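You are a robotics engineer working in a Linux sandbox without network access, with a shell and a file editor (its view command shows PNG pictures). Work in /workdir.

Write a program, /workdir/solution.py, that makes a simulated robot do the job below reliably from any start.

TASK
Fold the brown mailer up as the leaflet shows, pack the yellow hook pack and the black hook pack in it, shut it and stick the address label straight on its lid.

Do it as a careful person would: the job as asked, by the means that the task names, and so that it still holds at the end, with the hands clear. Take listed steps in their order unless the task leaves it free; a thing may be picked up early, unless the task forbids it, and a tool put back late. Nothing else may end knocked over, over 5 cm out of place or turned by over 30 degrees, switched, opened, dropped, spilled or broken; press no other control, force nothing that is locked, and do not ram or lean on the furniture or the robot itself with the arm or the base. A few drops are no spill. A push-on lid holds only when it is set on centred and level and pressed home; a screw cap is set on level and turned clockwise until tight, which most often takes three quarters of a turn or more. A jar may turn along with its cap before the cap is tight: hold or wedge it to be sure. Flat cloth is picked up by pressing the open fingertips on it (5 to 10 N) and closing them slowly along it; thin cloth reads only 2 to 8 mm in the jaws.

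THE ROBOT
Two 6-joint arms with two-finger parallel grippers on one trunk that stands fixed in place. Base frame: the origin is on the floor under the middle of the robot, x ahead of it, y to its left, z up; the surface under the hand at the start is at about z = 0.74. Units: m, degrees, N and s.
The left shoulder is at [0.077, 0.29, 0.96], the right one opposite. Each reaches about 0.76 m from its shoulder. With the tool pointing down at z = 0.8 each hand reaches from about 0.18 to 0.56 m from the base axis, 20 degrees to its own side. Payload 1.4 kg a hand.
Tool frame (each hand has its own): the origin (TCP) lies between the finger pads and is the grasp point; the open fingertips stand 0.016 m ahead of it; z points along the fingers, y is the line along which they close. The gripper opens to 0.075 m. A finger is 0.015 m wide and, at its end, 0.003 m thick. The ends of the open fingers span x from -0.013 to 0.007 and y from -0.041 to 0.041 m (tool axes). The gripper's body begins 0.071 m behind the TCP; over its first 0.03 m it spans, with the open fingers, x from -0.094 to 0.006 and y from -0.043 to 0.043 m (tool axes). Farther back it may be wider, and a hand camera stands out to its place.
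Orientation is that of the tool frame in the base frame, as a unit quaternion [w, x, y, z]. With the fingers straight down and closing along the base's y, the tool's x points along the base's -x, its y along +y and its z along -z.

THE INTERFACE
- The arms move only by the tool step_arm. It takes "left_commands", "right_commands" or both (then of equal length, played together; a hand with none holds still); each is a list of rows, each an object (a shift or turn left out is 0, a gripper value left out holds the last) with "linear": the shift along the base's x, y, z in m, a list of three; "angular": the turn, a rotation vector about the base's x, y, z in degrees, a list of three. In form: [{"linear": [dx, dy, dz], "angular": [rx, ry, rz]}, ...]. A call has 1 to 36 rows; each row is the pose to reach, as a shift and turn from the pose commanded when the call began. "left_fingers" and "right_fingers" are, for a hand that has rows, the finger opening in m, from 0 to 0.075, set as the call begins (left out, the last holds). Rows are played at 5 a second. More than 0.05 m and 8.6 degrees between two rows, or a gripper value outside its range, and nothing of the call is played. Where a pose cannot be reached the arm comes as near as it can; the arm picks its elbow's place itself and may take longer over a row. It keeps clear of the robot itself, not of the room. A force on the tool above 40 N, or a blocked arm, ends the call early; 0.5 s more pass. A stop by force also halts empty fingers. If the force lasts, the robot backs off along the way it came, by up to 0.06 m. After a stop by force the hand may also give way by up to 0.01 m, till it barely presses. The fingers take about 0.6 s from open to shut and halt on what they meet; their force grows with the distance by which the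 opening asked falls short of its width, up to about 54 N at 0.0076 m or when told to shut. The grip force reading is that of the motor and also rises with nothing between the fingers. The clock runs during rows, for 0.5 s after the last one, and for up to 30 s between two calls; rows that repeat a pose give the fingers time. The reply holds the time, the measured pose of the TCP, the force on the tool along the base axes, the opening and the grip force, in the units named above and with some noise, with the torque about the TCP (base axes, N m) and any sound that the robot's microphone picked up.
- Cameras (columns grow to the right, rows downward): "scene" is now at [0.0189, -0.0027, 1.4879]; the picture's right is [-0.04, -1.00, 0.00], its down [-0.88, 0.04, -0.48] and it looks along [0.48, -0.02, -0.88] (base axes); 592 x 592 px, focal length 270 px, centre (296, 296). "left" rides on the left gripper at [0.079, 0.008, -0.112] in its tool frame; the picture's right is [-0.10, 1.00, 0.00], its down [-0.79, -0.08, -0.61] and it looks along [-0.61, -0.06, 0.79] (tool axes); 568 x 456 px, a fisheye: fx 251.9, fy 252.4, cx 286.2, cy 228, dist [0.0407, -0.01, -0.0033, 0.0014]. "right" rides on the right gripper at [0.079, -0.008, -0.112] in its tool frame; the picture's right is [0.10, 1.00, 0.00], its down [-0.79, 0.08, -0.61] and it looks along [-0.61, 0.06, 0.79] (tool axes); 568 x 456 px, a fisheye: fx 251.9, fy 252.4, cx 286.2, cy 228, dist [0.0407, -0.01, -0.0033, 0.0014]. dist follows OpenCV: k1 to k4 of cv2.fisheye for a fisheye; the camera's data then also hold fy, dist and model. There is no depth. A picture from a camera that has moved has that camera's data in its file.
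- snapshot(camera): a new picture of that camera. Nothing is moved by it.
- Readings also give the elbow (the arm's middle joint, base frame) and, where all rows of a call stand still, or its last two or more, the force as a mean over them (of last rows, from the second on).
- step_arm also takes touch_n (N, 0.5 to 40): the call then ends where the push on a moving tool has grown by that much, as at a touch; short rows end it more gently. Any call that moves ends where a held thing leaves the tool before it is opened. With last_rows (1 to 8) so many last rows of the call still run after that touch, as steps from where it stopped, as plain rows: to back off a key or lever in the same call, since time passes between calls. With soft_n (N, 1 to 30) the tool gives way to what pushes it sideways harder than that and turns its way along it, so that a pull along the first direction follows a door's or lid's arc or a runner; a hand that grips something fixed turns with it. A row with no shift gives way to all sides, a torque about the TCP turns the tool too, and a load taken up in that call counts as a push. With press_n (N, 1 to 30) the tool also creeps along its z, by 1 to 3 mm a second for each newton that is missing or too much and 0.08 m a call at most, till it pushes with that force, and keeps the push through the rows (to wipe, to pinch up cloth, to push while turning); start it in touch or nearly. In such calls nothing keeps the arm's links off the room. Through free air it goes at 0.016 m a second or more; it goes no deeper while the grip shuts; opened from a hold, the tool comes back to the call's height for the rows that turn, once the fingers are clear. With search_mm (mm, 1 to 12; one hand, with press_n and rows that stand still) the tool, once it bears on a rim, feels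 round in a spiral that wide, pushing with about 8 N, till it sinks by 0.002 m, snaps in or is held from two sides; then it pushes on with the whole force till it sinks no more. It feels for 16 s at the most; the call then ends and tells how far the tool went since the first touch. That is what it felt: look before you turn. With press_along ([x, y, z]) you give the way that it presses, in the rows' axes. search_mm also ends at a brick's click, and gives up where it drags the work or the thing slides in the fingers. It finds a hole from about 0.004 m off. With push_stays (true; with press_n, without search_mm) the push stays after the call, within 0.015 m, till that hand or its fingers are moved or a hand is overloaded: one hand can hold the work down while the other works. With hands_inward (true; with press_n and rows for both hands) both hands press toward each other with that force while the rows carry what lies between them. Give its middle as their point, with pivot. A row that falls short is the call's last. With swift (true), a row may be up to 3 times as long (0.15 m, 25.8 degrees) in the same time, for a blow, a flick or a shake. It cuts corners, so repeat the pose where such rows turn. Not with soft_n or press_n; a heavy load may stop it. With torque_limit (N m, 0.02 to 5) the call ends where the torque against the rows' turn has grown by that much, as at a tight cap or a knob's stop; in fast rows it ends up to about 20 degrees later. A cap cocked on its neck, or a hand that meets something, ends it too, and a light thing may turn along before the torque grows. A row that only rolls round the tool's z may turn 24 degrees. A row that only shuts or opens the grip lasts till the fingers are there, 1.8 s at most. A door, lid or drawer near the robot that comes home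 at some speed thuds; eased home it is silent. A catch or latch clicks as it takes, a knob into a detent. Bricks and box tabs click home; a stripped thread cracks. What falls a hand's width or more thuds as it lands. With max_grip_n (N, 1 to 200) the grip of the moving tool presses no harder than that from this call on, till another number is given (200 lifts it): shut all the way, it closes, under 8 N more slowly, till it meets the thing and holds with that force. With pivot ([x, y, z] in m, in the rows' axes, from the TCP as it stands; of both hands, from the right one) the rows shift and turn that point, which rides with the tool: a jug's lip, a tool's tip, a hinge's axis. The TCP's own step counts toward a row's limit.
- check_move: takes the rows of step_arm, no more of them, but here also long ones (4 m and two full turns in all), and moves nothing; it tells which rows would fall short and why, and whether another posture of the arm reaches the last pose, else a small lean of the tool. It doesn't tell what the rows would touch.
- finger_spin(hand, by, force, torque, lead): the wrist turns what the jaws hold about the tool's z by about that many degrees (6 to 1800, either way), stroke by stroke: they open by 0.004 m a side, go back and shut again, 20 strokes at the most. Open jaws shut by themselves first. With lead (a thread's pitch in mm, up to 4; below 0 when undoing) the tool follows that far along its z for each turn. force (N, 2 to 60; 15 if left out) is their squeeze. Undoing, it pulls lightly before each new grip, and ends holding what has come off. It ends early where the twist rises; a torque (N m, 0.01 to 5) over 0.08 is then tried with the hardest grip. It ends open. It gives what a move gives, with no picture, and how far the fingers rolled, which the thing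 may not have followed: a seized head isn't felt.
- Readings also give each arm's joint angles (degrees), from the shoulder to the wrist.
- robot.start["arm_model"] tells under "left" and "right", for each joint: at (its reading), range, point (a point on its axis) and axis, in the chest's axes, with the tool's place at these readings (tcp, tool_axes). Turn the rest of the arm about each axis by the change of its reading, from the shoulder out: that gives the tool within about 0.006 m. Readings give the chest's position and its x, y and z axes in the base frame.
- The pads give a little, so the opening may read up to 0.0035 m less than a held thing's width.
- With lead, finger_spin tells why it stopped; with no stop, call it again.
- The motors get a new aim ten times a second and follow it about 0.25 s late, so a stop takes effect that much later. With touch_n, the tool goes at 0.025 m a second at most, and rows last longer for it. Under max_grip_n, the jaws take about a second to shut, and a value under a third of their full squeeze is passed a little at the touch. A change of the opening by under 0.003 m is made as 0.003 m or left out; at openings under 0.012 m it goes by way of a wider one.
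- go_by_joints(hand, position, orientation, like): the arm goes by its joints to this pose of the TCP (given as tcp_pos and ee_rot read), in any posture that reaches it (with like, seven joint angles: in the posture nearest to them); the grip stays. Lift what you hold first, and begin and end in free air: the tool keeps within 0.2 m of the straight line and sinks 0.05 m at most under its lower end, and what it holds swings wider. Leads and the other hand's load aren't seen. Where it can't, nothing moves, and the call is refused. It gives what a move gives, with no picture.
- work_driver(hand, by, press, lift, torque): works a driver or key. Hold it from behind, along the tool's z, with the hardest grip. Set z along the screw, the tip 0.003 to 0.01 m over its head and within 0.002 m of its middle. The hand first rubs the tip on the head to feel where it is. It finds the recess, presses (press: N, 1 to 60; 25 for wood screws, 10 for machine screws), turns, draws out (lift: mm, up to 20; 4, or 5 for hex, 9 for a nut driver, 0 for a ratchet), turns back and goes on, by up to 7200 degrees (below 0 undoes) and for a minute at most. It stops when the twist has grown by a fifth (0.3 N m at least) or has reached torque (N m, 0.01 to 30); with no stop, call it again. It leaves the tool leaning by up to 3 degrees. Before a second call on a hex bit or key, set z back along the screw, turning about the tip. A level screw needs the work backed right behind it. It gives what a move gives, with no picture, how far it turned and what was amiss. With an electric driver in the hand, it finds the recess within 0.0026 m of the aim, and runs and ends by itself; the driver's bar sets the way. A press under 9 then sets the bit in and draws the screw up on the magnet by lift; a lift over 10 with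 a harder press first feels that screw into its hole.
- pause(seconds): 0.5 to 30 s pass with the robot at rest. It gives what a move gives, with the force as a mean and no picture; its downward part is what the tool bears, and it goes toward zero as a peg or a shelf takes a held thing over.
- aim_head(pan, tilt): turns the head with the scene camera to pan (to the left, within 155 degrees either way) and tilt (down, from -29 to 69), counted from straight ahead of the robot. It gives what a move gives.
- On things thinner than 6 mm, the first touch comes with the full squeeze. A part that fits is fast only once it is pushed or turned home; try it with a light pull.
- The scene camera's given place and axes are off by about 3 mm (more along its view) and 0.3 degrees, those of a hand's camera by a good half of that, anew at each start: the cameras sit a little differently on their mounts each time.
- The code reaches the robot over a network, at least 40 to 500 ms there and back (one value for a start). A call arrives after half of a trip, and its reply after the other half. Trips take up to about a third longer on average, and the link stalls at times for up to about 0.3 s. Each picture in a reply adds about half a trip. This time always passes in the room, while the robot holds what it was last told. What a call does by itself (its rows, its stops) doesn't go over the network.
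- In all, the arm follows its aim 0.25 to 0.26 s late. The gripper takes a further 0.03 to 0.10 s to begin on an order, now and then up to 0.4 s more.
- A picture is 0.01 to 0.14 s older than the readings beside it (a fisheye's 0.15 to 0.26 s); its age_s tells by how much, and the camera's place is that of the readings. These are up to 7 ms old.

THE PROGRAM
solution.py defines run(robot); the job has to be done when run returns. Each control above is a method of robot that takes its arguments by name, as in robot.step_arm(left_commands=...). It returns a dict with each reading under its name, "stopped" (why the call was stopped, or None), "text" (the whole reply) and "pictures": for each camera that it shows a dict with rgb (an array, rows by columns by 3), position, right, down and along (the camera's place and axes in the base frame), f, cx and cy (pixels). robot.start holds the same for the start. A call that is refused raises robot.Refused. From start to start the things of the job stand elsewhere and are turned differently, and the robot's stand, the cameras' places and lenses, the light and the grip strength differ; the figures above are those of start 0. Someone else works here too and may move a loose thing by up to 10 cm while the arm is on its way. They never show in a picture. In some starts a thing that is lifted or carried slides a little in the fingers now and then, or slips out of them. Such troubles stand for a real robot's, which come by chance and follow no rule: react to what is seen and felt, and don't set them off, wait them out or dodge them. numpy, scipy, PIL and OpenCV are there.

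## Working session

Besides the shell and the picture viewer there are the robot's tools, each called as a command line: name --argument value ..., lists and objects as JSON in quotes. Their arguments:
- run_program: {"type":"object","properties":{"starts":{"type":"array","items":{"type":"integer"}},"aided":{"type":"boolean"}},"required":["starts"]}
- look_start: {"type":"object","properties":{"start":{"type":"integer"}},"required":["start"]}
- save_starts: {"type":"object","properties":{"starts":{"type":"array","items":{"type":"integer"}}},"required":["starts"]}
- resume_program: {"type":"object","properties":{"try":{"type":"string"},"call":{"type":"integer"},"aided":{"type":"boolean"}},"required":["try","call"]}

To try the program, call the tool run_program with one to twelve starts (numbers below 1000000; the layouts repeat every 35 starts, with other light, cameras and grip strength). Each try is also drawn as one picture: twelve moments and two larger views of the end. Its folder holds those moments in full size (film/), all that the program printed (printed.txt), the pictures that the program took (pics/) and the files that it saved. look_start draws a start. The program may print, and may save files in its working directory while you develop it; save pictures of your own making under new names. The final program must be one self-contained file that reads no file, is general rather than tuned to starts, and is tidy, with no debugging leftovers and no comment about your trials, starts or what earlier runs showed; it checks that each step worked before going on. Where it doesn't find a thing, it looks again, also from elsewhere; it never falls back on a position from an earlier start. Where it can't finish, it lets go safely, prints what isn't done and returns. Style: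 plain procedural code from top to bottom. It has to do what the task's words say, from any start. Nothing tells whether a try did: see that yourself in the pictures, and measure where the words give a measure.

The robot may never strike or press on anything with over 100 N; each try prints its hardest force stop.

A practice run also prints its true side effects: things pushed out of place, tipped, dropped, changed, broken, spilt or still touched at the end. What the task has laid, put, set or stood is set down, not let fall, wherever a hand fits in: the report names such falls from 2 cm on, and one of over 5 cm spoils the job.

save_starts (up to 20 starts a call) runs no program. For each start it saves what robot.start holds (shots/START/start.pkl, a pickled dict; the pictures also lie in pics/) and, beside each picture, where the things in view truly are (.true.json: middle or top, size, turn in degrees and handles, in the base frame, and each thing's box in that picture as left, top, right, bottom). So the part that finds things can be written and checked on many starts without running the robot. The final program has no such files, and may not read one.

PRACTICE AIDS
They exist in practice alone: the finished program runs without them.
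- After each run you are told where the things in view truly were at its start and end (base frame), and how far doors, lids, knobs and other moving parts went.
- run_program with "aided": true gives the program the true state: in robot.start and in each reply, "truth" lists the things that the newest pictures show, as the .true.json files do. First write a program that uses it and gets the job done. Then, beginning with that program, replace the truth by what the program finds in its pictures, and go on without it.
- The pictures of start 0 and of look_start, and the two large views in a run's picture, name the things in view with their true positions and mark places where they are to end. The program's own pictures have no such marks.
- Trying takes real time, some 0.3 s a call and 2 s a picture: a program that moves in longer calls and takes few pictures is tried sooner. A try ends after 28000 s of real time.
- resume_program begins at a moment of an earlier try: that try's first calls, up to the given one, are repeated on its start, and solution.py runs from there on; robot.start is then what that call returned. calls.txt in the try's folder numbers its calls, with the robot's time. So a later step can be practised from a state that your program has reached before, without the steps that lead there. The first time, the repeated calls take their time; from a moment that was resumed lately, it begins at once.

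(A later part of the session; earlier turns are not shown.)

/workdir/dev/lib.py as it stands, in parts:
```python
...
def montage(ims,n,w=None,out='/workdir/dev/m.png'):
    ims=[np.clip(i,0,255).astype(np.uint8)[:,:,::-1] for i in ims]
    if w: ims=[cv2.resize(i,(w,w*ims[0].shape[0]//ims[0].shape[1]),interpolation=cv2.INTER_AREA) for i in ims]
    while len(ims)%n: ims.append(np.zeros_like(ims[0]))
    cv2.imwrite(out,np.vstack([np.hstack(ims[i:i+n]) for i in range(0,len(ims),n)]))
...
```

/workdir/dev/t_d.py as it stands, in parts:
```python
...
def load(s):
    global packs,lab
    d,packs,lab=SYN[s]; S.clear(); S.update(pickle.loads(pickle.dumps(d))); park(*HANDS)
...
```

run_program --starts '[112,113,114,115,116,117,118,119,120,121,122,123]' --aided false

```text
start 112: the program ran to its end; ended at 839 s after 429 calls; force stops 0; side effects: none; picture: runs/121_start112/film.png
truly, at the start (base frame, m): brown mailer middle [0.339, 0.011, 0.741], turned -110.0 degrees; hook pack middle [0.362, 0.328, 0.749], turned -90.0 degrees; brown mailer inside top [0.343, 0.009, 0.743], turned -110.0 degrees; hook pack middle [0.536, 0.249, 0.749], turned -139.0 degrees; address label middle [0.555, -0.267, 0.815], turned -111.0 degrees; brown mailer left inner wall middle [0.401, 0.186, 0.741], turned to 0.0 degrees (shut 90.0, open 0.0); brown mailer left front ear middle [0.295, 0.143, 0.741], turned to -0.0 degrees (shut 90.0, open 0.0); brown mailer left wall top middle [0.39, 0.155, 0.741], turned to 0.0 degrees (shut 90.0, open 0.0); brown mailer left outer wall middle [0.379, 0.123, 0.741], turned to -0.0 degrees (shut 90.0, open 0.0); brown mailer right front ear middle [0.221, -0.064, 0.741], turned to -0.0 degrees (shut 90.0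, open 0.0); brown mailer right outer wall middle [0.299, -0.101, 0.741], turned to -0.0 degrees (shut 90.0, open 0.0); brown mailer right wall top middle [0.287, -0.133, 0.741], turned to 0.0 degrees (shut 90.0, open 0.0); brown mailer front wall middle [0.257, 0.04, 0.741], turned to 0.0 degrees (shut 90.0, open 0.0); brown mailer right inner wall middle [0.276, -0.165, 0.741], turned to 0.0 degrees (shut 90.0, open 0.0); brown mailer right back ear middle [0.383, -0.122, 0.741], turned to 0.0 degrees (shut 90.0, open 0.0); brown mailer left back ear middle [0.456, 0.085, 0.741], turned to 0.0 degrees (shut 90.0, open 0.0)
truly, at the end (base frame, m): brown mailer inside top [0.411, 0.032, 0.743], turned -89.0 degrees; address label middle [0.412, 0.012, 0.802], turned -88.0 degrees; door lever middle [0.089, 0.464, 1.021], turned to -0.0 degrees (shut 0.0, open 40.0)
truly, parts that move: brown mailer left inner wall turns from 90 (shut) to 0 (open) degrees: 0 at the start, 0 to 113.4 on the way, 87.1 at the end; brown mailer left front ear turns from 90 (shut) to 0 (open) degrees: -0 at the start, -0 to 172 on the way, 89.5 at the end; brown mailer left wall top turns from 90 (shut) to 0 (open) degrees: 0 at the start, 0 to 93.5 on the way, 92.3 at the end; brown mailer left outer wall turns from 90 (shut) to 0 (open) degrees: -0 at the start, -0.4 to 90.5 on the way, 89.6 at the end; brown mailer right front ear turns from 90 (shut) to 0 (open) degrees: -0 at the start, -0 to 168.5 on the way, 89.5 at the end; brown mailer right outer wall turns from 90 (shut) to 0 (open) degrees: -0 at the start, -0.1 to 90.4 on the way, 89.6 at the end; brown mailer right wall top turns from 90 (shut) to 0 (open) degrees: 0 at the start, -0.3 to 98.1 on the way, 92.1 at the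 end; brown mailer front wall turns from 90 (shut) to 0 (open) degrees: 0 at the start, 0 to 95.5 on the way, 89.4 at the end

start 113: the program ran to its end; ended at 993 s after 472 calls; force stops 0; side effects: none; picture: runs/121_start113/film.png
truly, at the start (base frame, m): brown mailer middle [0.413, 0.07, 0.741], turned -105.0 degrees; hook pack middle [0.641, 0.34, 0.749], turned 74.0 degrees; brown mailer inside top [0.417, 0.069, 0.743], turned -105.0 degrees; hook pack middle [0.439, 0.402, 0.749], turned -108.0 degrees; address label middle [0.528, -0.227, 0.815], turned -123.0 degrees; brown mailer right front ear middle [0.302, -0.015, 0.741], turned to -0.0 degrees (shut 90.0, open 0.0); brown mailer left front ear middle [0.358, 0.198, 0.741], turned to -0.0 degrees (shut 90.0, open 0.0); brown mailer right outer wall middle [0.383, -0.046, 0.741], turned to -0.0 degrees (shut 90.0, open 0.0); brown mailer right wall top middle [0.374, -0.078, 0.741], turned to 0.0 degrees (shut 90.0, open 0.0); brown mailer right inner wall middle [0.366, -0.11, 0.741], turned to 0.0 degrees (shut 90.0, open 0.0); brown mailer left outer wall middle [0.443, 0.185, 0.741], turned to -0.0 degrees (shut 90.0, open 0.0); brown mailer left wall top middle [0.451, 0.218, 0.741], turned to 0.0 degrees (shut 90.0, open 0.0); brown mailer front wall middle [0.329, 0.091, 0.741], turned to 0.0 degrees (shut 90.0, open 0.0); brown mailer left inner wall middle [0.46, 0.25, 0.741], turned to 0.0 degrees (shut 90.0, open 0.0); brown mailer right back ear middle [0.468, -0.058, 0.741], turned to 0.0 degrees (shut 90.0, open 0.0); brown mailer left back ear middle [0.523, 0.155, 0.741], turned to 0.0 degrees (shut 90.0, open 0.0)
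truly, at the end (base frame, m): brown mailer inside top [0.401, 0.046, 0.743], turned -90.0 degrees; address label middle [0.395, 0.027, 0.802], turned -88.0 degrees; door lever middle [0.139, 0.514, 1.021], turned to -0.0 degrees (shut 0.0, open 40.0); brown mailer left wall top middle [0.396, 0.131, 0.802], turned to 91.3 degrees (shut 90.0, open 0.0)
truly, parts that move: brown mailer right front ear turns from 90 (shut) to 0 (open) degrees: -0 at the start, -0 to 171.5 on the way, 89.5 at the end; brown mailer left front ear turns from 90 (shut) to 0 (open) degrees: -0 at the start, -0 to 169.6 on the way, 89.5 at the end; brown mailer right outer wall turns from 90 (shut) to 0 (open) degrees: -0 at the start, -0.3 to 90.5 on the way, 89.6 at the end; brown mailer right wall top turns from 90 (shut) to 0 (open) degrees: 0 at the start, -0.4 to 98.4 on the way, 92.7 at the end; brown mailer right inner wall turns from 90 (shut) to 0 (open) degrees: 0 at the start, 0 to 109.3 on the way, 86.7 at the end; brown mailer left outer wall turns from 90 (shut) to 0 (open) degrees: -0 at the start, -0.6 to 90.4 on the way, 89.6 at the end; brown mailer left wall top turns from 90 (shut) to 0 (open) degrees: 0 at the start, 0 to 92.7 on the way, 91.3 at the end; brown mailer front wall turns from 90 (shut) to 0 (open) degrees: 0 at the start, 0 to 95.5 on the way, 89.3 at the end
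Setback: the black pack was not caught.

start 114: the program ran to its end; ended at 867 s after 427 calls; force stops 1, the hardest at 40 N; side effects: none; picture: runs/121_start114/film.png
truly, at the start (base frame, m): brown mailer middle [0.455, -0.007, 0.741], turned -69.0 degrees; hook pack middle [0.431, 0.382, 0.749], turned -49.0 degrees; brown mailer inside top [0.459, -0.005, 0.743], turned -69.0 degrees; hook pack middle [0.652, 0.26, 0.749], turned -69.0 degrees; address label middle [0.483, -0.344, 0.815], turned -80.0 degrees; brown mailer front wall middle [0.374, -0.038, 0.741], turned to 0.0 degrees (shut 90.0, open 0.0); brown mailer right front ear middle [0.416, -0.14, 0.741], turned to -0.0 degrees (shut 90.0, open 0.0); brown mailer left inner wall middle [0.387, 0.167, 0.741], turned to 0.0 degrees (shut 90.0, open 0.0); brown mailer left front ear middle [0.335, 0.064, 0.741], turned to -0.0 degrees (shut 90.0, open 0.0); brown mailer left wall top middle [0.399, 0.136, 0.741], turned to 0.0 degrees (shut 90.0, open 0.0); brown mailer right outer wall middle [0.499, -0.117, 0.741], turned to -0.0 degrees (shut 90.0, open 0.0); brown mailer left outer wall middle [0.412, 0.104, 0.741], turned to -0.0 degrees (shut 90.0, open 0.0); brown mailer right wall top middle [0.511, -0.149, 0.741], turned to 0.0 degrees (shut 90.0, open 0.0); brown mailer right inner wall middle [0.523, -0.18, 0.741], turned to 0.0 degrees (shut 90.0, open 0.0); brown mailer left back ear middle [0.495, 0.127, 0.741], turned to 0.0 degrees (shut 90.0, open 0.0); brown mailer right back ear middle [0.575, -0.077, 0.741], turned to 0.0 degrees (shut 90.0, open 0.0)
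truly, at the end (base frame, m): brown mailer inside top [0.408, 0.006, 0.743], turned -91.0 degrees; address label middle [0.412, -0.017, 0.802], turned -91.0 degrees; door lever middle [0.189, 0.464, 1.021], turned to -0.0 degrees (shut 0.0, open 40.0)
truly, parts that move: brown mailer front wall turns from 90 (shut) to 0 (open) degrees: 0 at the start, 0 to 92.4 on the way, 89.4 at the end; brown mailer right front ear turns from 90 (shut) to 0 (open) degrees: -0 at the start, -0 to 168.6 on the way, 89.5 at the end; brown mailer left inner wall turns from 90 (shut) to 0 (open) degrees: 0 at the start, 0 to 107.6 on the way, 86.2 at the end; brown mailer left front ear turns from 90 (shut) to 0 (open) degrees: -0 at the start, -0 to 172 on the way, 89.5 at the end; brown mailer left wall top turns from 90 (shut) to 0 (open) degrees: 0 at the start, 0 to 93.4 on the way, 93.1 at the end; brown mailer right outer wall turns from 90 (shut) to 0 (open) degrees: -0 at the start, -0.7 to 90.4 on the way, 89.6 at the end; brown mailer left outer wall turns from 90 (shut) to 0 (open) degrees: -0 at the start, -0.4 to 90.5 on the way, 89.6 at the end; brown mailer right wall top turns from 90 (shut) to 0 (open) degrees: 0 at the start, -0.5 to 98.2 on the way, 93.5 at the end
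Setback: a move was cut short: stopped in row 2 (right hand): the force on the tool passed its limit at 40 N (the readings are from after the stop); the commanded pose is now the measured one.

start 115: the program ran to its end; ended at 806 s after 399 calls; force stops 0; side effects: none; picture: runs/121_start115/film.png
truly, at the start (base frame, m): brown mailer middle [0.387, -0.006, 0.741], turned -98.0 degrees; hook pack middle [0.483, 0.263, 0.749], turned -147.0 degrees; brown mailer inside top [0.391, -0.007, 0.743], turned -98.0 degrees; hook pack middle [0.627, 0.205, 0.749], turned 174.0 degrees; address label middle [0.479, -0.384, 0.815], turned -68.0 degrees; brown mailer right front ear middle [0.286, -0.103, 0.741], turned to -0.0 degrees (shut 90.0, open 0.0); brown mailer right outer wall middle [0.37, -0.124, 0.741], turned to -0.0 degrees (shut 90.0, open 0.0); brown mailer right wall top middle [0.365, -0.158, 0.741], turned to 0.0 degrees (shut 90.0, open 0.0); brown mailer left front ear middle [0.318, 0.115, 0.741], turned to -0.0 degrees (shut 90.0, open 0.0); brown mailer right inner wall middle [0.36, -0.191, 0.741], turned to 0.0 degrees (shut 90.0, open 0.0); brown mailer front wall middle [0.301, 0.006, 0.741], turned to 0.0 degrees (shut 90.0, open 0.0); brown mailer left outer wall middle [0.404, 0.111, 0.741], turned to -0.0 degrees (shut 90.0, open 0.0); brown mailer left wall top middle [0.409, 0.145, 0.741], turned to 0.0 degrees (shut 90.0, open 0.0); brown mailer right back ear middle [0.456, -0.128, 0.741], turned to 0.0 degrees (shut 90.0, open 0.0); brown mailer left inner wall middle [0.414, 0.178, 0.741], turned to 0.0 degrees (shut 90.0, open 0.0); brown mailer back wall middle [0.473, -0.019, 0.741], turned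 to -0.0 degrees (shut 90.0, open 0.0)
truly, at the end (base frame, m): brown mailer inside top [0.403, 0.006, 0.743], turned -92.0 degrees; address label middle [0.403, -0.013, 0.803], turned -91.0 degrees; door lever middle [0.089, 0.464, 1.021], turned to -0.0 degrees (shut 0.0, open 40.0)
truly, parts that move: brown mailer right front ear turns from 90 (shut) to 0 (open) degrees: -0 at the start, -0 to 171.5 on the way, 89.5 at the end; brown mailer right outer wall turns from 90 (shut) to 0 (open) degrees: -0 at the start, -0 to 90.4 on the way, 89.6 at the end; brown mailer right wall top turns from 90 (shut) to 0 (open) degrees: 0 at the start, -0.3 to 99.1 on the way, 92.9 at the end; brown mailer left front ear turns from 90 (shut) to 0 (open) degrees: -0 at the start, -0 to 171.9 on the way, 89.5 at the end; brown mailer right inner wall turns from 90 (shut) to 0 (open) degrees: 0 at the start, 0 to 100.9 on the way, 86.4 at the end; brown mailer front wall turns from 90 (shut) to 0 (open) degrees: 0 at the start, 0 to 93.3 on the way, 89.3 at the end; brown mailer left outer wall turns from 90 (shut) to 0 (open) degrees: -0 at the start, -0.5 to 90.5 on the way, 89.6 at the end; brown mailer left wall top turns from 90 (shut) to 0 (open) degrees: 0 at the start, 0 to 92.7 on the way, 91.5 at the end

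start 116: the program ran to its end; ended at 862 s after 397 calls; force stops 0; side effects: none; picture: runs/121_start116/film.png
truly, at the start (base frame, m): brown mailer middle [0.4, 0.099, 0.741], turned -111.0 degrees; hook pack middle [0.636, 0.42, 0.749], turned -126.0 degrees; brown mailer inside top [0.404, 0.098, 0.743], turned -111.0 degrees; hook pack middle [0.602, 0.313, 0.749], turned 17.0 degrees; address label middle [0.568, -0.244, 0.815], turned -72.0 degrees; brown mailer right inner wall middle [0.334, -0.075, 0.741], turned to 0.0 degrees (shut 90.0, open 0.0); brown mailer right wall top middle [0.346, -0.044, 0.741], turned to 0.0 degrees (shut 90.0, open 0.0); brown mailer right front ear middle [0.281, 0.026, 0.741], turned to -0.0 degrees (shut 90.0, open 0.0); brown mailer right outer wall middle [0.358, -0.012, 0.741], turned to -0.0 degrees (shut 90.0, open 0.0); brown mailer right back ear middle [0.441, -0.034, 0.741], turned to 0.0 degrees (shut 90.0, open 0.0); brown mailer left front ear middle [0.358, 0.232, 0.741], turned to -0.0 degrees (shut 90.0, open 0.0); door lever middle [0.139, 0.514, 1.021], turned to -0.0 degrees (shut 0.0, open 40.0); brown mailer front wall middle [0.319, 0.13, 0.741], turned to 0.0 degrees (shut 90.0, open 0.0); brown mailer left outer wall middle [0.442, 0.211, 0.741], turned to -0.0 degrees (shut 90.0, open 0.0); brown mailer left wall top middle [0.454, 0.242, 0.741], turned to 0.0 degrees (shut 90.0, open 0.0); brown mailer left inner wall middle [0.465, 0.273, 0.741], turned to 0.0 degrees (shut 90.0, open 0.0)
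truly, at the end (base frame, m): brown mailer inside top [0.434, 0.036, 0.743], turned -88.0 degrees; address label middle [0.428, 0.017, 0.802], turned -87.0 degrees; door lever middle [0.139, 0.514, 1.021], turned to -0.0 degrees (shut 0.0, open 40.0); brown mailer left wall top middle [0.427, 0.121, 0.803], turned to 89.4 degrees (shut 90.0, open 0.0)
truly, parts that move: brown mailer right inner wall turns from 90 (shut) to 0 (open) degrees: 0 at the start, 0 to 108.5 on the way, 92.4 at the end; brown mailer right wall top turns from 90 (shut) to 0 (open) degrees: 0 at the start, -0.3 to 98.3 on the way, 87 at the end; brown mailer right front ear turns from 90 (shut) to 0 (open) degrees: -0 at the start, -0 to 172 on the way, 89.5 at the end; brown mailer right outer wall turns from 90 (shut) to 0 (open) degrees: -0 at the start, -0 to 90.5 on the way, 89.6 at the end; brown mailer right back ear turns from 90 (shut) to 0 (open) degrees: 0 at the start, -18.6 to 172 on the way, 89.5 at the end; brown mailer left front ear turns from 90 (shut) to 0 (open) degrees: -0 at the start, -0 to 171.8 on the way, 89.5 at the end; door lever turns from 0 (shut) to 40 (open) degrees: -0 at the start, -0 to -0 on the way, -0 at the end; brown mailer front wall turns from 90 (shut) to 0 (open) degrees: 0 at the start, 0 to 92.9 on the way, 89.3 at the end

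start 117: the program ran to its end; ended at 861 s after 433 calls; force stops 0; side effects: none; picture: runs/121_start117/film.png
truly, at the start (base frame, m): brown mailer middle [0.339, 0.091, 0.741], turned -107.0 degrees; hook pack middle [0.424, 0.48, 0.749], turned -37.0 degrees; brown mailer inside top [0.343, 0.09, 0.743], turned -107.0 degrees; hook pack middle [0.628, 0.285, 0.749], turned 89.0 degrees; address label middle [0.459, -0.292, 0.815], turned -115.0 degrees; brown mailer left wall top middle [0.382, 0.237, 0.741], turned to 0.0 degrees (shut 90.0, open 0.0); brown mailer left inner wall middle [0.392, 0.269, 0.741], turned to 0.0 degrees (shut 90.0, open 0.0); brown mailer left outer wall middle [0.373, 0.205, 0.741], turned to -0.0 degrees (shut 90.0, open 0.0); brown mailer left front ear middle [0.288, 0.221, 0.741], turned to -0.0 degrees (shut 90.0, open 0.0); brown mailer right wall top middle [0.295, -0.056, 0.741], turned to 0.0 degrees (shut 90.0, open 0.0); brown mailer right inner wall middle [0.286, -0.088, 0.741], turned to 0.0 degrees (shut 90.0, open 0.0); brown mailer left back ear middle [0.452, 0.172, 0.741], turned to 0.0 degrees (shut 90.0, open 0.0); brown mailer right outer wall middle [0.305, -0.023, 0.741], turned to -0.0 degrees (shut 90.0, open 0.0); brown mailer right front ear middle [0.225, 0.01, 0.741], turned to -0.0 degrees (shut 90.0, open 0.0); brown mailer right back ear middle [0.39, -0.039, 0.741], turned to 0.0 degrees (shut 90.0, open 0.0); brown mailer front wall middle [0.256, 0.116, 0.741], turned to 0.0 degrees (shut 90.0, open 0.0)
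truly, at the end (base frame, m): brown mailer inside top [0.422, 0.015, 0.743], turned -92.0 degrees; address label middle [0.418, -0.006, 0.802], turned -91.0 degrees; door lever middle [0.089, 0.514, 1.021], turned to -0.0 degrees (shut 0.0, open 40.0)
truly, parts that move: brown mailer left wall top turns from 90 (shut) to 0 (open) degrees: 0 at the start, 0 to 80.9 on the way, 80.7 at the end; brown mailer left inner wall turns from 90 (shut) to 0 (open) degrees: 0 at the start, 0 to 112.6 on the way, 98.6 at the end; brown mailer left outer wall turns from 90 (shut) to 0 (open) degrees: -0 at the start, -0.4 to 90.5 on the way, 89.6 at the end; brown mailer left front ear turns from 90 (shut) to 0 (open) degrees: -0 at the start, -0 to 170.2 on the way, 89.5 at the end; brown mailer right wall top turns from 90 (shut) to 0 (open) degrees: 0 at the start, -0.4 to 98.2 on the way, 93.3 at the end; brown mailer right inner wall turns from 90 (shut) to 0 (open) degrees: 0 at the start, 0 to 108.4 on the way, 86 at the end; brown mailer left back ear turns from 90 (shut) to 0 (open) degrees: 0 at the start, -21.6 to 153.6 on the way, 89.5 at the end; brown mailer right outer wall turns from 90 (shut) to 0 (open) degrees: -0 at the start, -0.9 to 90.4 on the way, 89.6 at the end

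start 118: the program ran to its end; ended at 994 s after 439 calls; force stops 0; side effects: none; picture: runs/121_start118/film.png
truly, at the start (base frame, m): brown mailer middle [0.393, 0.082, 0.741], turned -71.0 degrees; hook pack middle [0.425, 0.384, 0.749], turned 31.0 degrees; brown mailer inside top [0.397, 0.083, 0.743], turned -71.0 degrees; hook pack middle [0.548, 0.405, 0.749], turned 73.0 degrees; address label middle [0.488, -0.229, 0.815], turned -96.0 degrees; brown mailer left inner wall middle [0.331, 0.257, 0.741], turned to 0.0 degrees (shut 90.0, open 0.0); brown mailer left wall top middle [0.342, 0.226, 0.741], turned to 0.0 degrees (shut 90.0, open 0.0); brown mailer left outer wall middle [0.354, 0.194, 0.741], turned to -0.0 degrees (shut 90.0, open 0.0); brown mailer left front ear middle [0.276, 0.157, 0.741], turned to -0.0 degrees (shut 90.0, open 0.0); brown mailer left back ear middle [0.437, 0.214, 0.741], turned to 0.0 degrees (shut 90.0, open 0.0); door lever middle [0.139, 0.514, 1.021], turned to -0.0 degrees (shut 0.0, open 40.0); brown mailer left lid wing middle [0.523, 0.233, 0.741], turned to 0.0 degrees (shut 90.0, open 0.0); brown mailer front wall middle [0.311, 0.053, 0.741], turned to 0.0 degrees (shut 90.0, open 0.0); brown mailer back wall middle [0.475, 0.111, 0.741], turned to -0.0 degrees (shut 90.0, open 0.0); label feeder middle [0.528, -0.233, 0.777], turned -96.0 degrees; brown mailer lid middle [0.556, 0.139, 0.741], turned to -0.0 degrees (shut 90.0, open 0.0)
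truly, at the end (base frame, m): brown mailer inside top [0.408, 0.052, 0.743], turned -91.0 degrees; address label middle [0.405, 0.032, 0.802], turned -90.0 degrees; door lever middle [0.139, 0.514, 1.021], turned to -0.0 degrees (shut 0.0, open 40.0); brown mailer left wall top middle [0.406, 0.137, 0.803], turned to 90.2 degrees (shut 90.0, open 0.0)
truly, parts that move: brown mailer left inner wall turns from 90 (shut) to 0 (open) degrees: 0 at the start, 0 to 111.1 on the way, 89.1 at the end; brown mailer left wall top turns from 90 (shut) to 0 (open) degrees: 0 at the start, 0 to 91.5 on the way, 90.2 at the end; brown mailer left outer wall turns from 90 (shut) to 0 (open) degrees: -0 at the start, -0 to 90.4 on the way, 89.5 at the end; brown mailer left front ear turns from 90 (shut) to 0 (open) degrees: -0 at the start, -0 to 166.7 on the way, 89.5 at the end; brown mailer left back ear turns from 90 (shut) to 0 (open) degrees: 0 at the start, -19 to 161.7 on the way, 89.5 at the end; door lever turns from 0 (shut) to 40 (open) degrees: -0 at the start, -0 to -0 on the way, -0 at the end; brown mailer left lid wing turns from 90 (shut) to 0 (open) degrees: 0 at the start, -0.8 to 172 on the way, 96 at the end; brown mailer front wall turns from 90 (shut) to 0 (open) degrees: 0 at the start, 0 to 95.4 on the way, 89.4 at the end

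start 119: the program ran to its end; ended at 842 s after 397 calls; force stops 0; side effects: none; picture: runs/121_start119/film.png
truly, at the start (base frame, m): brown mailer middle [0.334, 0.061, 0.741], turned -82.0 degrees; hook pack middle [0.456, 0.395, 0.749], turned -156.0 degrees; brown mailer inside top [0.338, 0.061, 0.743], turned -82.0 degrees; hook pack middle [0.573, 0.374, 0.749], turned 42.0 degrees; address label middle [0.42, -0.266, 0.815], turned -68.0 degrees; brown mailer right front ear middle [0.263, -0.059, 0.741], turned to -0.0 degrees (shut 90.0, open 0.0); brown mailer right outer wall middle [0.349, -0.057, 0.741], turned to -0.0 degrees (shut 90.0, open 0.0); brown mailer front wall middle [0.248, 0.049, 0.741], turned to 0.0 degrees (shut 90.0, open 0.0); brown mailer right wall top middle [0.354, -0.091, 0.741], turned to 0.0 degrees (shut 90.0, open 0.0); brown mailer right inner wall middle [0.358, -0.124, 0.741], turned to 0.0 degrees (shut 90.0, open 0.0); brown mailer right back ear middle [0.433, -0.037, 0.741], turned to 0.0 degrees (shut 90.0, open 0.0); brown mailer left inner wall middle [0.309, 0.245, 0.741], turned to 0.0 degrees (shut 90.0, open 0.0); brown mailer back wall middle [0.42, 0.072, 0.741], turned to -0.0 degrees (shut 90.0, open 0.0); brown mailer left wall top middle [0.314, 0.212, 0.741], turned to 0.0 degrees (shut 90.0, open 0.0); brown mailer left front ear middle [0.234, 0.158, 0.741], turned to -0.0 degrees (shut 90.0, open 0.0); brown mailer left outer wall middle [0.318, 0.179, 0.741], turned to -0.0 degrees (shut 90.0, open 0.0)
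truly, at the end (base frame, m): brown mailer inside top [0.406, 0.063, 0.743], turned -91.0 degrees; address label middle [0.4, 0.044, 0.802], turned -91.0 degrees; door lever middle [0.089, 0.564, 1.021], turned to -0.0 degrees (shut 0.0, open 40.0); brown mailer left wall top middle [0.403, 0.148, 0.803], turned to 86.8 degrees (shut 90.0, open 0.0)
truly, parts that move: brown mailer right front ear turns from 90 (shut) to 0 (open) degrees: -0 at the start, -0 to 167.6 on the way, 89.5 at the end; brown mailer right outer wall turns from 90 (shut) to 0 (open) degrees: -0 at the start, -0.3 to 90.5 on the way, 89.5 at the end; brown mailer front wall turns from 90 (shut) to 0 (open) degrees: 0 at the start, 0 to 93.9 on the way, 89.4 at the end; brown mailer right wall top turns from 90 (shut) to 0 (open) degrees: 0 at the start, -0.3 to 98.6 on the way, 90.3 at the end; brown mailer right inner wall turns from 90 (shut) to 0 (open) degrees: 0 at the start, 0 to 108.4 on the way, 89 at the end; brown mailer right back ear turns from 90 (shut) to 0 (open) degrees: 0 at the start, -17.9 to 172 on the way, 89.5 at the end; brown mailer left inner wall turns from 90 (shut) to 0 (open) degrees: 0 at the start, 0 to 111.2 on the way, 92.5 at the end; brown mailer back wall turns from 90 (shut) to 0 (open) degrees: -0 at the start, -0 to 144.9 on the way, 91.2 at the end

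start 120: the program ran to its end; ended at 1081 s after 509 calls; force stops 0; side effects: none; picture: runs/121_start120/film.png
truly, at the start (base frame, m): brown mailer middle [0.276, 0.243, 0.741], turned -47.0 degrees; hook pack middle [0.327, 0.56, 0.749], turned -3.0 degrees; brown mailer inside top [0.279, 0.246, 0.743], turned -47.0 degrees; hook pack middle [0.146, 0.635, 0.749], turned -13.0 degrees; address label middle [0.644, 0.094, 0.815], turned -24.0 degrees; brown mailer right front ear middle [0.288, 0.104, 0.741], turned to -0.0 degrees (shut 90.0, open 0.0); brown mailer left outer wall middle [0.195, 0.33, 0.741], turned to -0.0 degrees (shut 90.0, open 0.0); brown mailer left back ear middle [0.264, 0.382, 0.741], turned to 0.0 degrees (shut 90.0, open 0.0); brown mailer back wall middle [0.34, 0.302, 0.741], turned to -0.0 degrees (shut 90.0, open 0.0); brown mailer left wall top middle [0.172, 0.355, 0.741], turned to 0.0 degrees (shut 90.0, open 0.0); brown mailer left front ear middle [0.139, 0.266, 0.741], turned to -0.0 degrees (shut 90.0, open 0.0); brown mailer left inner wall middle [0.15, 0.38, 0.741], turned to 0.0 degrees (shut 90.0, open 0.0); brown mailer front wall middle [0.213, 0.184, 0.741], turned to -0.0 degrees (shut 90.0, open 0.0); brown mailer right outer wall middle [0.357, 0.156, 0.741], turned to -0.0 degrees (shut 90.0, open 0.0); brown mailer right wall top middle [0.38, 0.131, 0.741], turned to 0.0 degrees (shut 90.0, open 0.0); brown mailer right inner wall middle [0.403, 0.107, 0.741], turned to 0.0 degrees (shut 90.0, open 0.0)
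truly, at the end (base frame, m): brown mailer inside top [0.401, 0.087, 0.743], turned -94.0 degrees; address label middle [0.397, 0.068, 0.802], turned -94.0 degrees; door lever middle [-0.195, 0.391, 1.021], turned to -0.0 degrees (shut 0.0, open 40.0)
truly, parts that move: brown mailer right front ear turns from 90 (shut) to 0 (open) degrees: -0 at the start, -0 to 171.9 on the way, 89.5 at the end; brown mailer left outer wall turns from 90 (shut) to 0 (open) degrees: -0 at the start, -0.3 to 90.5 on the way, 89.6 at the end; brown mailer left back ear turns from 90 (shut) to 0 (open) degrees: 0 at the start, -25.9 to 158.7 on the way, 89.5 at the end; brown mailer back wall turns from 90 (shut) to 0 (open) degrees: -0 at the start, -0 to 147.9 on the way, 91 at the end; brown mailer left wall top turns from 90 (shut) to 0 (open) degrees: 0 at the start, 0 to 95.9 on the way, 93.2 at the end; brown mailer left front ear turns from 90 (shut) to 0 (open) degrees: -0 at the start, -0 to 171.4 on the way, 89.5 at the end; brown mailer left inner wall turns from 90 (shut) to 0 (open) degrees: 0 at the start, 0 to 111.3 on the way, 86.1 at the end; brown mailer front wall turns from 90 (shut) to 0 (open) degrees: -0 at the start, -0 to 90.9 on the way, 89.4 at the end
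Setback: a move was cut short: the pose is out of reach.
Setback: the black pack was not caught.

start 121: the program ran to its end; ended at 851 s after 407 calls; force stops 0; side effects: none; picture: runs/121_start121/film.png
truly, at the start (base frame, m): brown mailer middle [0.349, 0.091, 0.741], turned -104.0 degrees; hook pack middle [0.459, 0.537, 0.749], turned -46.0 degrees; brown mailer inside top [0.353, 0.09, 0.743], turned -104.0 degrees; hook pack middle [0.418, 0.435, 0.749], turned -163.0 degrees; address label middle [0.53, -0.203, 0.815], turned -120.0 degrees; brown mailer right outer wall middle [0.32, -0.025, 0.741], turned to -0.0 degrees (shut 90.0, open 0.0); brown mailer right front ear middle [0.239, 0.005, 0.741], turned to -0.0 degrees (shut 90.0, open 0.0); brown mailer right wall top middle [0.312, -0.058, 0.741], turned to 0.0 degrees (shut 90.0, open 0.0); brown mailer right inner wall middle [0.304, -0.09, 0.741], turned to 0.0 degrees (shut 90.0, open 0.0); brown mailer right back ear middle [0.405, -0.037, 0.741], turned to 0.0 degrees (shut 90.0, open 0.0); brown mailer front wall middle [0.265, 0.111, 0.741], turned to 0.0 degrees (shut 90.0, open 0.0); brown mailer left front ear middle [0.292, 0.218, 0.741], turned to -0.0 degrees (shut 90.0, open 0.0); brown mailer back wall middle [0.433, 0.07, 0.741], turned to -0.0 degrees (shut 90.0, open 0.0); brown mailer left inner wall middle [0.394, 0.271, 0.741], turned to 0.0 degrees (shut 90.0, open 0.0); brown mailer left wall top middle [0.386, 0.239, 0.741], turned to 0.0 degrees (shut 90.0, open 0.0); brown mailer left outer wall middle [0.377, 0.206, 0.741], turned to -0.0 degrees (shut 90.0, open 0.0)
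truly, at the end (base frame, m): brown mailer inside top [0.409, 0.079, 0.743], turned -89.0 degrees; address label middle [0.411, 0.059, 0.802], turned -90.0 degrees; door lever middle [0.039, 0.614, 1.021], turned to -0.0 degrees (shut 0.0, open 40.0); brown mailer left wall top middle [0.404, 0.164, 0.803], turned to 83.5 degrees (shut 90.0, open 0.0)
truly, parts that move: brown mailer right outer wall turns from 90 (shut) to 0 (open) degrees: -0 at the start, -1.7 to 90.5 on the way, 89.6 at the end; brown mailer right front ear turns from 90 (shut) to 0 (open) degrees: -0 at the start, -0 to 171.9 on the way, 89.5 at the end; brown mailer right wall top turns from 90 (shut) to 0 (open) degrees: 0 at the start, -0.6 to 99 on the way, 92.7 at the end; brown mailer right inner wall turns from 90 (shut) to 0 (open) degrees: 0 at the start, -0.5 to 106.6 on the way, 86.6 at the end; brown mailer right back ear turns from 90 (shut) to 0 (open) degrees: 0 at the start, -20.6 to 172 on the way, 89.5 at the end; brown mailer front wall turns from 90 (shut) to 0 (open) degrees: 0 at the start, 0 to 95.5 on the way, 89.3 at the end; brown mailer left front ear turns from 90 (shut) to 0 (open) degrees: -0 at the start, -0 to 170.6 on the way, 89.5 at the end; brown mailer back wall turns from 90 (shut) to 0 (open) degrees: -0 at the start, -0 to 146 on the way, 91.1 at the end

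start 122: the program ran to its end; ended at 850 s after 399 calls; force stops 0; side effects: none; picture: runs/121_start122/film.png
truly, at the start (base frame, m): brown mailer middle [0.419, 0.225, 0.741], turned -116.0 degrees; hook pack middle [0.633, 0.481, 0.749], turned -162.0 degrees; brown mailer inside top [0.423, 0.223, 0.743], turned -116.0 degrees; hook pack middle [0.624, 0.381, 0.749], turned -148.0 degrees; address label middle [0.451, -0.24, 0.815], turned -80.0 degrees; brown mailer front wall middle [0.341, 0.262, 0.741], turned to 0.0 degrees (shut 90.0, open 0.0); brown mailer right inner wall middle [0.338, 0.057, 0.741], turned to 0.0 degrees (shut 90.0, open 0.0); brown mailer left front ear middle [0.39, 0.361, 0.741], turned to -0.0 degrees (shut 90.0, open 0.0); brown mailer right wall top middle [0.353, 0.087, 0.741], turned to 0.0 degrees (shut 90.0, open 0.0); brown mailer right front ear middle [0.294, 0.163, 0.741], turned to -0.0 degrees (shut 90.0, open 0.0); brown mailer right outer wall middle [0.367, 0.117, 0.741], turned to -0.0 degrees (shut 90.0, open 0.0); brown mailer left outer wall middle [0.471, 0.332, 0.741], turned to -0.0 degrees (shut 90.0, open 0.0); brown mailer left wall top middle [0.485, 0.362, 0.741], turned to 0.0 degrees (shut 90.0, open 0.0); brown mailer right back ear middle [0.449, 0.088, 0.741], turned to 0.0 degrees (shut 90.0, open 0.0); brown mailer left inner wall middle [0.5, 0.392, 0.741], turned to 0.0 degrees (shut 90.0, open 0.0); brown mailer back wall middle [0.498, 0.187, 0.741], turned to -0.0 degrees (shut 90.0, open 0.0)
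truly, at the end (base frame, m): brown mailer inside top [0.407, 0.06, 0.743], turned -86.0 degrees; address label middle [0.406, 0.039, 0.802], turned -85.0 degrees; brown mailer left wall top middle [0.397, 0.144, 0.803], turned to 83.4 degrees (shut 90.0, open 0.0)
truly, parts that move: brown mailer front wall turns from 90 (shut) to 0 (open) degrees: 0 at the start, 0 to 94 on the way, 89.3 at the end; brown mailer right inner wall turns from 90 (shut) to 0 (open) degrees: 0 at the start, 0 to 107 on the way, 87.7 at the end; brown mailer left front ear turns from 90 (shut) to 0 (open) degrees: -0 at the start, -0 to 168.9 on the way, 89.5 at the end; brown mailer right wall top turns from 90 (shut) to 0 (open) degrees: 0 at the start, -0.3 to 99.2 on the way, 91.7 at the end; brown mailer right front ear turns from 90 (shut) to 0 (open) degrees: -0 at the start, -0 to 170.8 on the way, 89.5 at the end; brown mailer right outer wall turns from 90 (shut) to 0 (open) degrees: -0 at the start, -0 to 90.5 on the way, 89.6 at the end; brown mailer left outer wall turns from 90 (shut) to 0 (open) degrees: -0 at the start, -0.4 to 90.5 on the way, 89.6 at the end; brown mailer left wall top turns from 90 (shut) to 0 (open) degrees: 0 at the start, 0 to 89.6 on the way, 83.4 at the end

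start 123: the program ran to its end; ended at 935 s after 444 calls; force stops 0; side effects: none; picture: runs/121_start123/film.png
truly, at the start (base frame, m): brown mailer middle [0.351, -0.008, 0.741], turned -89.0 degrees; hook pack middle [0.413, 0.27, 0.749], turned -13.0 degrees; brown mailer inside top [0.355, -0.008, 0.743], turned -89.0 degrees; hook pack middle [0.496, 0.403, 0.749], turned 151.0 degrees; address label middle [0.568, -0.334, 0.815], turned -93.0 degrees; brown mailer left inner wall middle [0.349, 0.178, 0.741], turned to 0.0 degrees (shut 90.0, open 0.0); brown mailer left wall top middle [0.349, 0.145, 0.741], turned to 0.0 degrees (shut 90.0, open 0.0); brown mailer left outer wall middle [0.35, 0.111, 0.741], turned to -0.0 degrees (shut 90.0, open 0.0); brown mailer left front ear middle [0.264, 0.101, 0.741], turned to -0.0 degrees (shut 90.0, open 0.0); brown mailer left back ear middle [0.435, 0.103, 0.741], turned to 0.0 degrees (shut 90.0, open 0.0); brown mailer right front ear middle [0.267, -0.119, 0.741], turned to -0.0 degrees (shut 90.0, open 0.0); brown mailer front wall middle [0.264, -0.009, 0.741], turned to 0.0 degrees (shut 90.0, open 0.0); brown mailer right outer wall middle [0.353, -0.127, 0.741], turned to -0.0 degrees (shut 90.0, open 0.0); brown mailer right wall top middle [0.353, -0.161, 0.741], turned to 0.0 degrees (shut 90.0, open 0.0); brown mailer left lid wing middle [0.523, 0.094, 0.741], turned to 0.0 degrees (shut 90.0, open 0.0); brown mailer right inner wall middle [0.353, -0.194, 0.741], turned to 0.0 degrees (shut 90.0, open 0.0)
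truly, at the end (base frame, m): brown mailer inside top [0.422, -0.009, 0.743], turned -96.0 degrees; address label middle [0.414, -0.03, 0.802], turned -96.0 degrees; door lever middle [0.089, 0.464, 1.021], turned to -0.0 degrees (shut 0.0, open 40.0)
truly, parts that move: brown mailer left inner wall turns from 90 (shut) to 0 (open) degrees: 0 at the start, 0 to 111.2 on the way, 89.9 at the end; brown mailer left wall top turns from 90 (shut) to 0 (open) degrees: 0 at the start, 0 to 90.7 on the way, 89.4 at the end; brown mailer left outer wall turns from 90 (shut) to 0 (open) degrees: -0 at the start, -0.1 to 90.5 on the way, 89.5 at the end; brown mailer left front ear turns from 90 (shut) to 0 (open) degrees: -0 at the start, -0 to 172 on the way, 89.5 at the end; brown mailer left back ear turns from 90 (shut) to 0 (open) degrees: 0 at the start, -19.2 to 160 on the way, 89.5 at the end; brown mailer right front ear turns from 90 (shut) to 0 (open) degrees: -0 at the start, -0 to 168.1 on the way, 89.5 at the end; brown mailer front wall turns from 90 (shut) to 0 (open) degrees: 0 at the start, 0 to 95.5 on the way, 89.3 at the end; brown mailer right outer wall turns from 90 (shut) to 0 (open) degrees: -0 at the start, -0 to 90.4 on the way, 89.6 at the end
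```

```bash
cd /workdir; cmp solution.py runs/121_start112/solution.py && echo same; cat dev/last.py | head -20; ls runs/121_start117/film | tail -4; ls runs/121_start117/pics | wc -l
```

```text
same
# last scene pictures of runs, cut round the mailer and the feeder
exec(open('/workdir/dev/lib.py').read())
ims=[]
for r in sys.argv[1:]:
    f=sorted(glob.glob(f'/workdir/runs/{r}/pics/*scene.png'),key=lambda f:int(f.split('/')[-1].split('_')[0]))[-1]
    im=cv2.resize(load(f)['rgb'][130:400,170:500],None,fx=1.25,fy=1.25).copy(); cv2.putText(im,r,(4,16),0,0.5,(255,255,0),1); ims.append(im)
montage(ims,3)
08_713s.png
09_788s.png
10_794s.png
11_861s.png
164
```

```bash
cd /workdir && python3 - <<'EOF'
import glob,json,cv2,numpy as np
ends={112:(.411,.032),113:(.401,.046),114:(.408,.006),115:(.403,.006),116:(.434,.036),117:(.422,.015),118:(.408,.052),119:(.406,.063),120:(.401,.087),121:(.409,.079),122:(.407,.06),123:(.422,-.009)}
ims=[]
for n,(x,y) in ends.items():
    f=sorted(glob.glob(f'runs/121_start{n}/pics/*scene*.png'),key=lambda f:int(f.split('/')[-1].split('_')[0]))[-1]
    p=json.load(open(f[:-4]+'.json')); im=cv2.imread(f); d=np.array([x,y,0.79])-p['position']
    c=p['cx']+p['f']*(d@p['right'])/(d@p['along']); r=p['cy']+p['f']*(d@p['down'])/(d@p['along'])
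    t=cv2.resize(cv2.getRectSubPix(im,(100,76),(c,r)),(270,205),interpolation=cv2.INTER_CUBIC); cv2.putText(t,str(n),(4,16),0,0.5,(0,255,255),1); ims.append(t)
cv2.imwrite('dev/m.png',np.vstack([np.hstack(ims[i:i+4]) for i in (0,4,8)]))
EOF
```

```text
(no output)
```

View /workdir/dev/m.png

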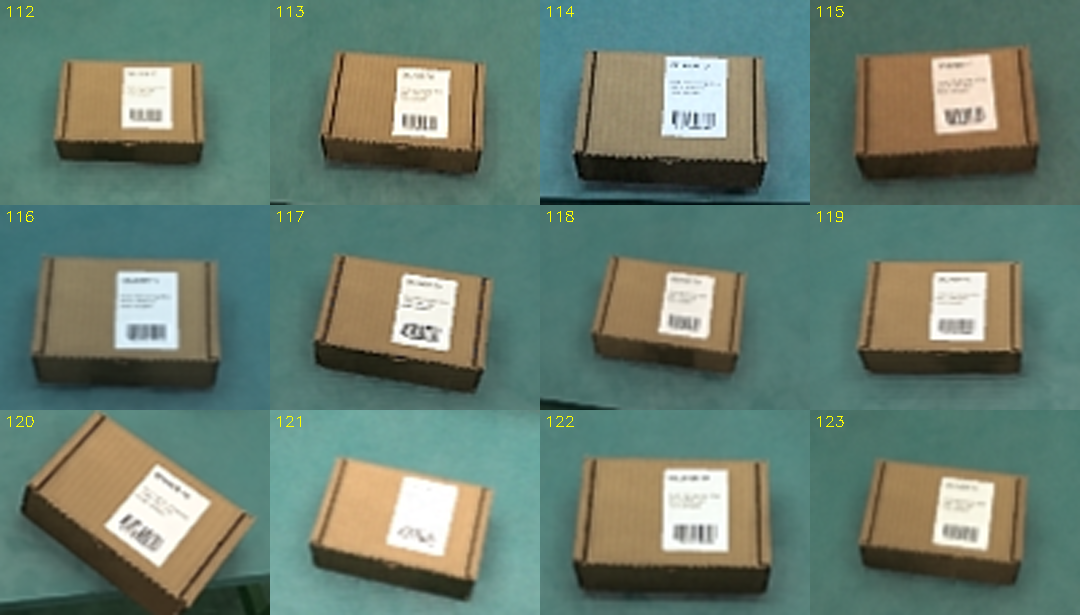

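```bash
cd /workdir && cat > /tmp/t2.py <<'EOF'
exec(open('dev/lib.py').read())
ends={112:(.411,.032),113:(.401,.046),114:(.408,.006),115:(.403,.006),116:(.434,.036),117:(.422,.015),118:(.408,.052),119:(.406,.063),120:(.401,.087),121:(.409,.079),122:(.407,.06),123:(.422,-.009)}
ims=[]
for n,(x,y) in ends.items():
    got=[]
    for f in sorted(glob.glob(f'runs/121_start{n}/pics/*scene*.png'),key=lambda f:-int(f.split('/')[-1].split('_')[0]))[:30]:
        p=load(f); d=np.array([x-0.01,y,0.77])-p['position']
        c=p['cx']+p['f']*(d@p['right'])/(d@p['along']); r=p['cy']+p['f']*(d@p['down'])/(d@p['along'])
        t=cv2.getRectSubPix(p['rgb'],(110,84),(c,r)); g=t.astype(np.float32)
        if ((np.minimum(g[...,0],g[...,1])-g[...,2])/(g.sum(-1)+30)>0.2).sum()>60: got.append(t)
        if len(got)==1: break
    t=cv2.resize(got[-1] if got else t,(250,190),interpolation=cv2.INTER_CUBIC); cv2.putText(t,str(n),(4,16),0,0.5,(255,255,0),1); ims.append(t)
montage(ims,4)
EOF
python3 /tmp/t2.py
```

```text
(no output)
```

View /workdir/dev/m.png

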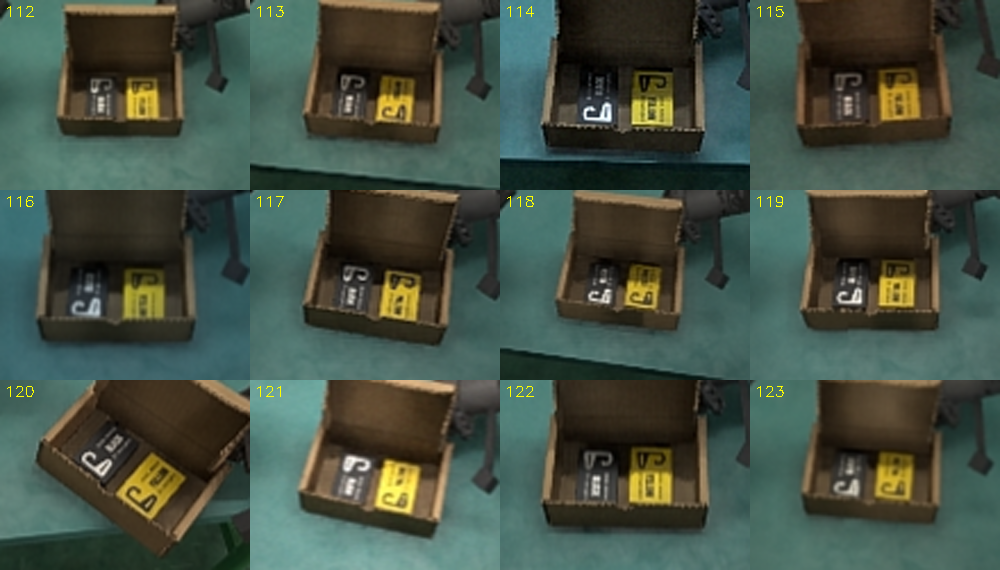

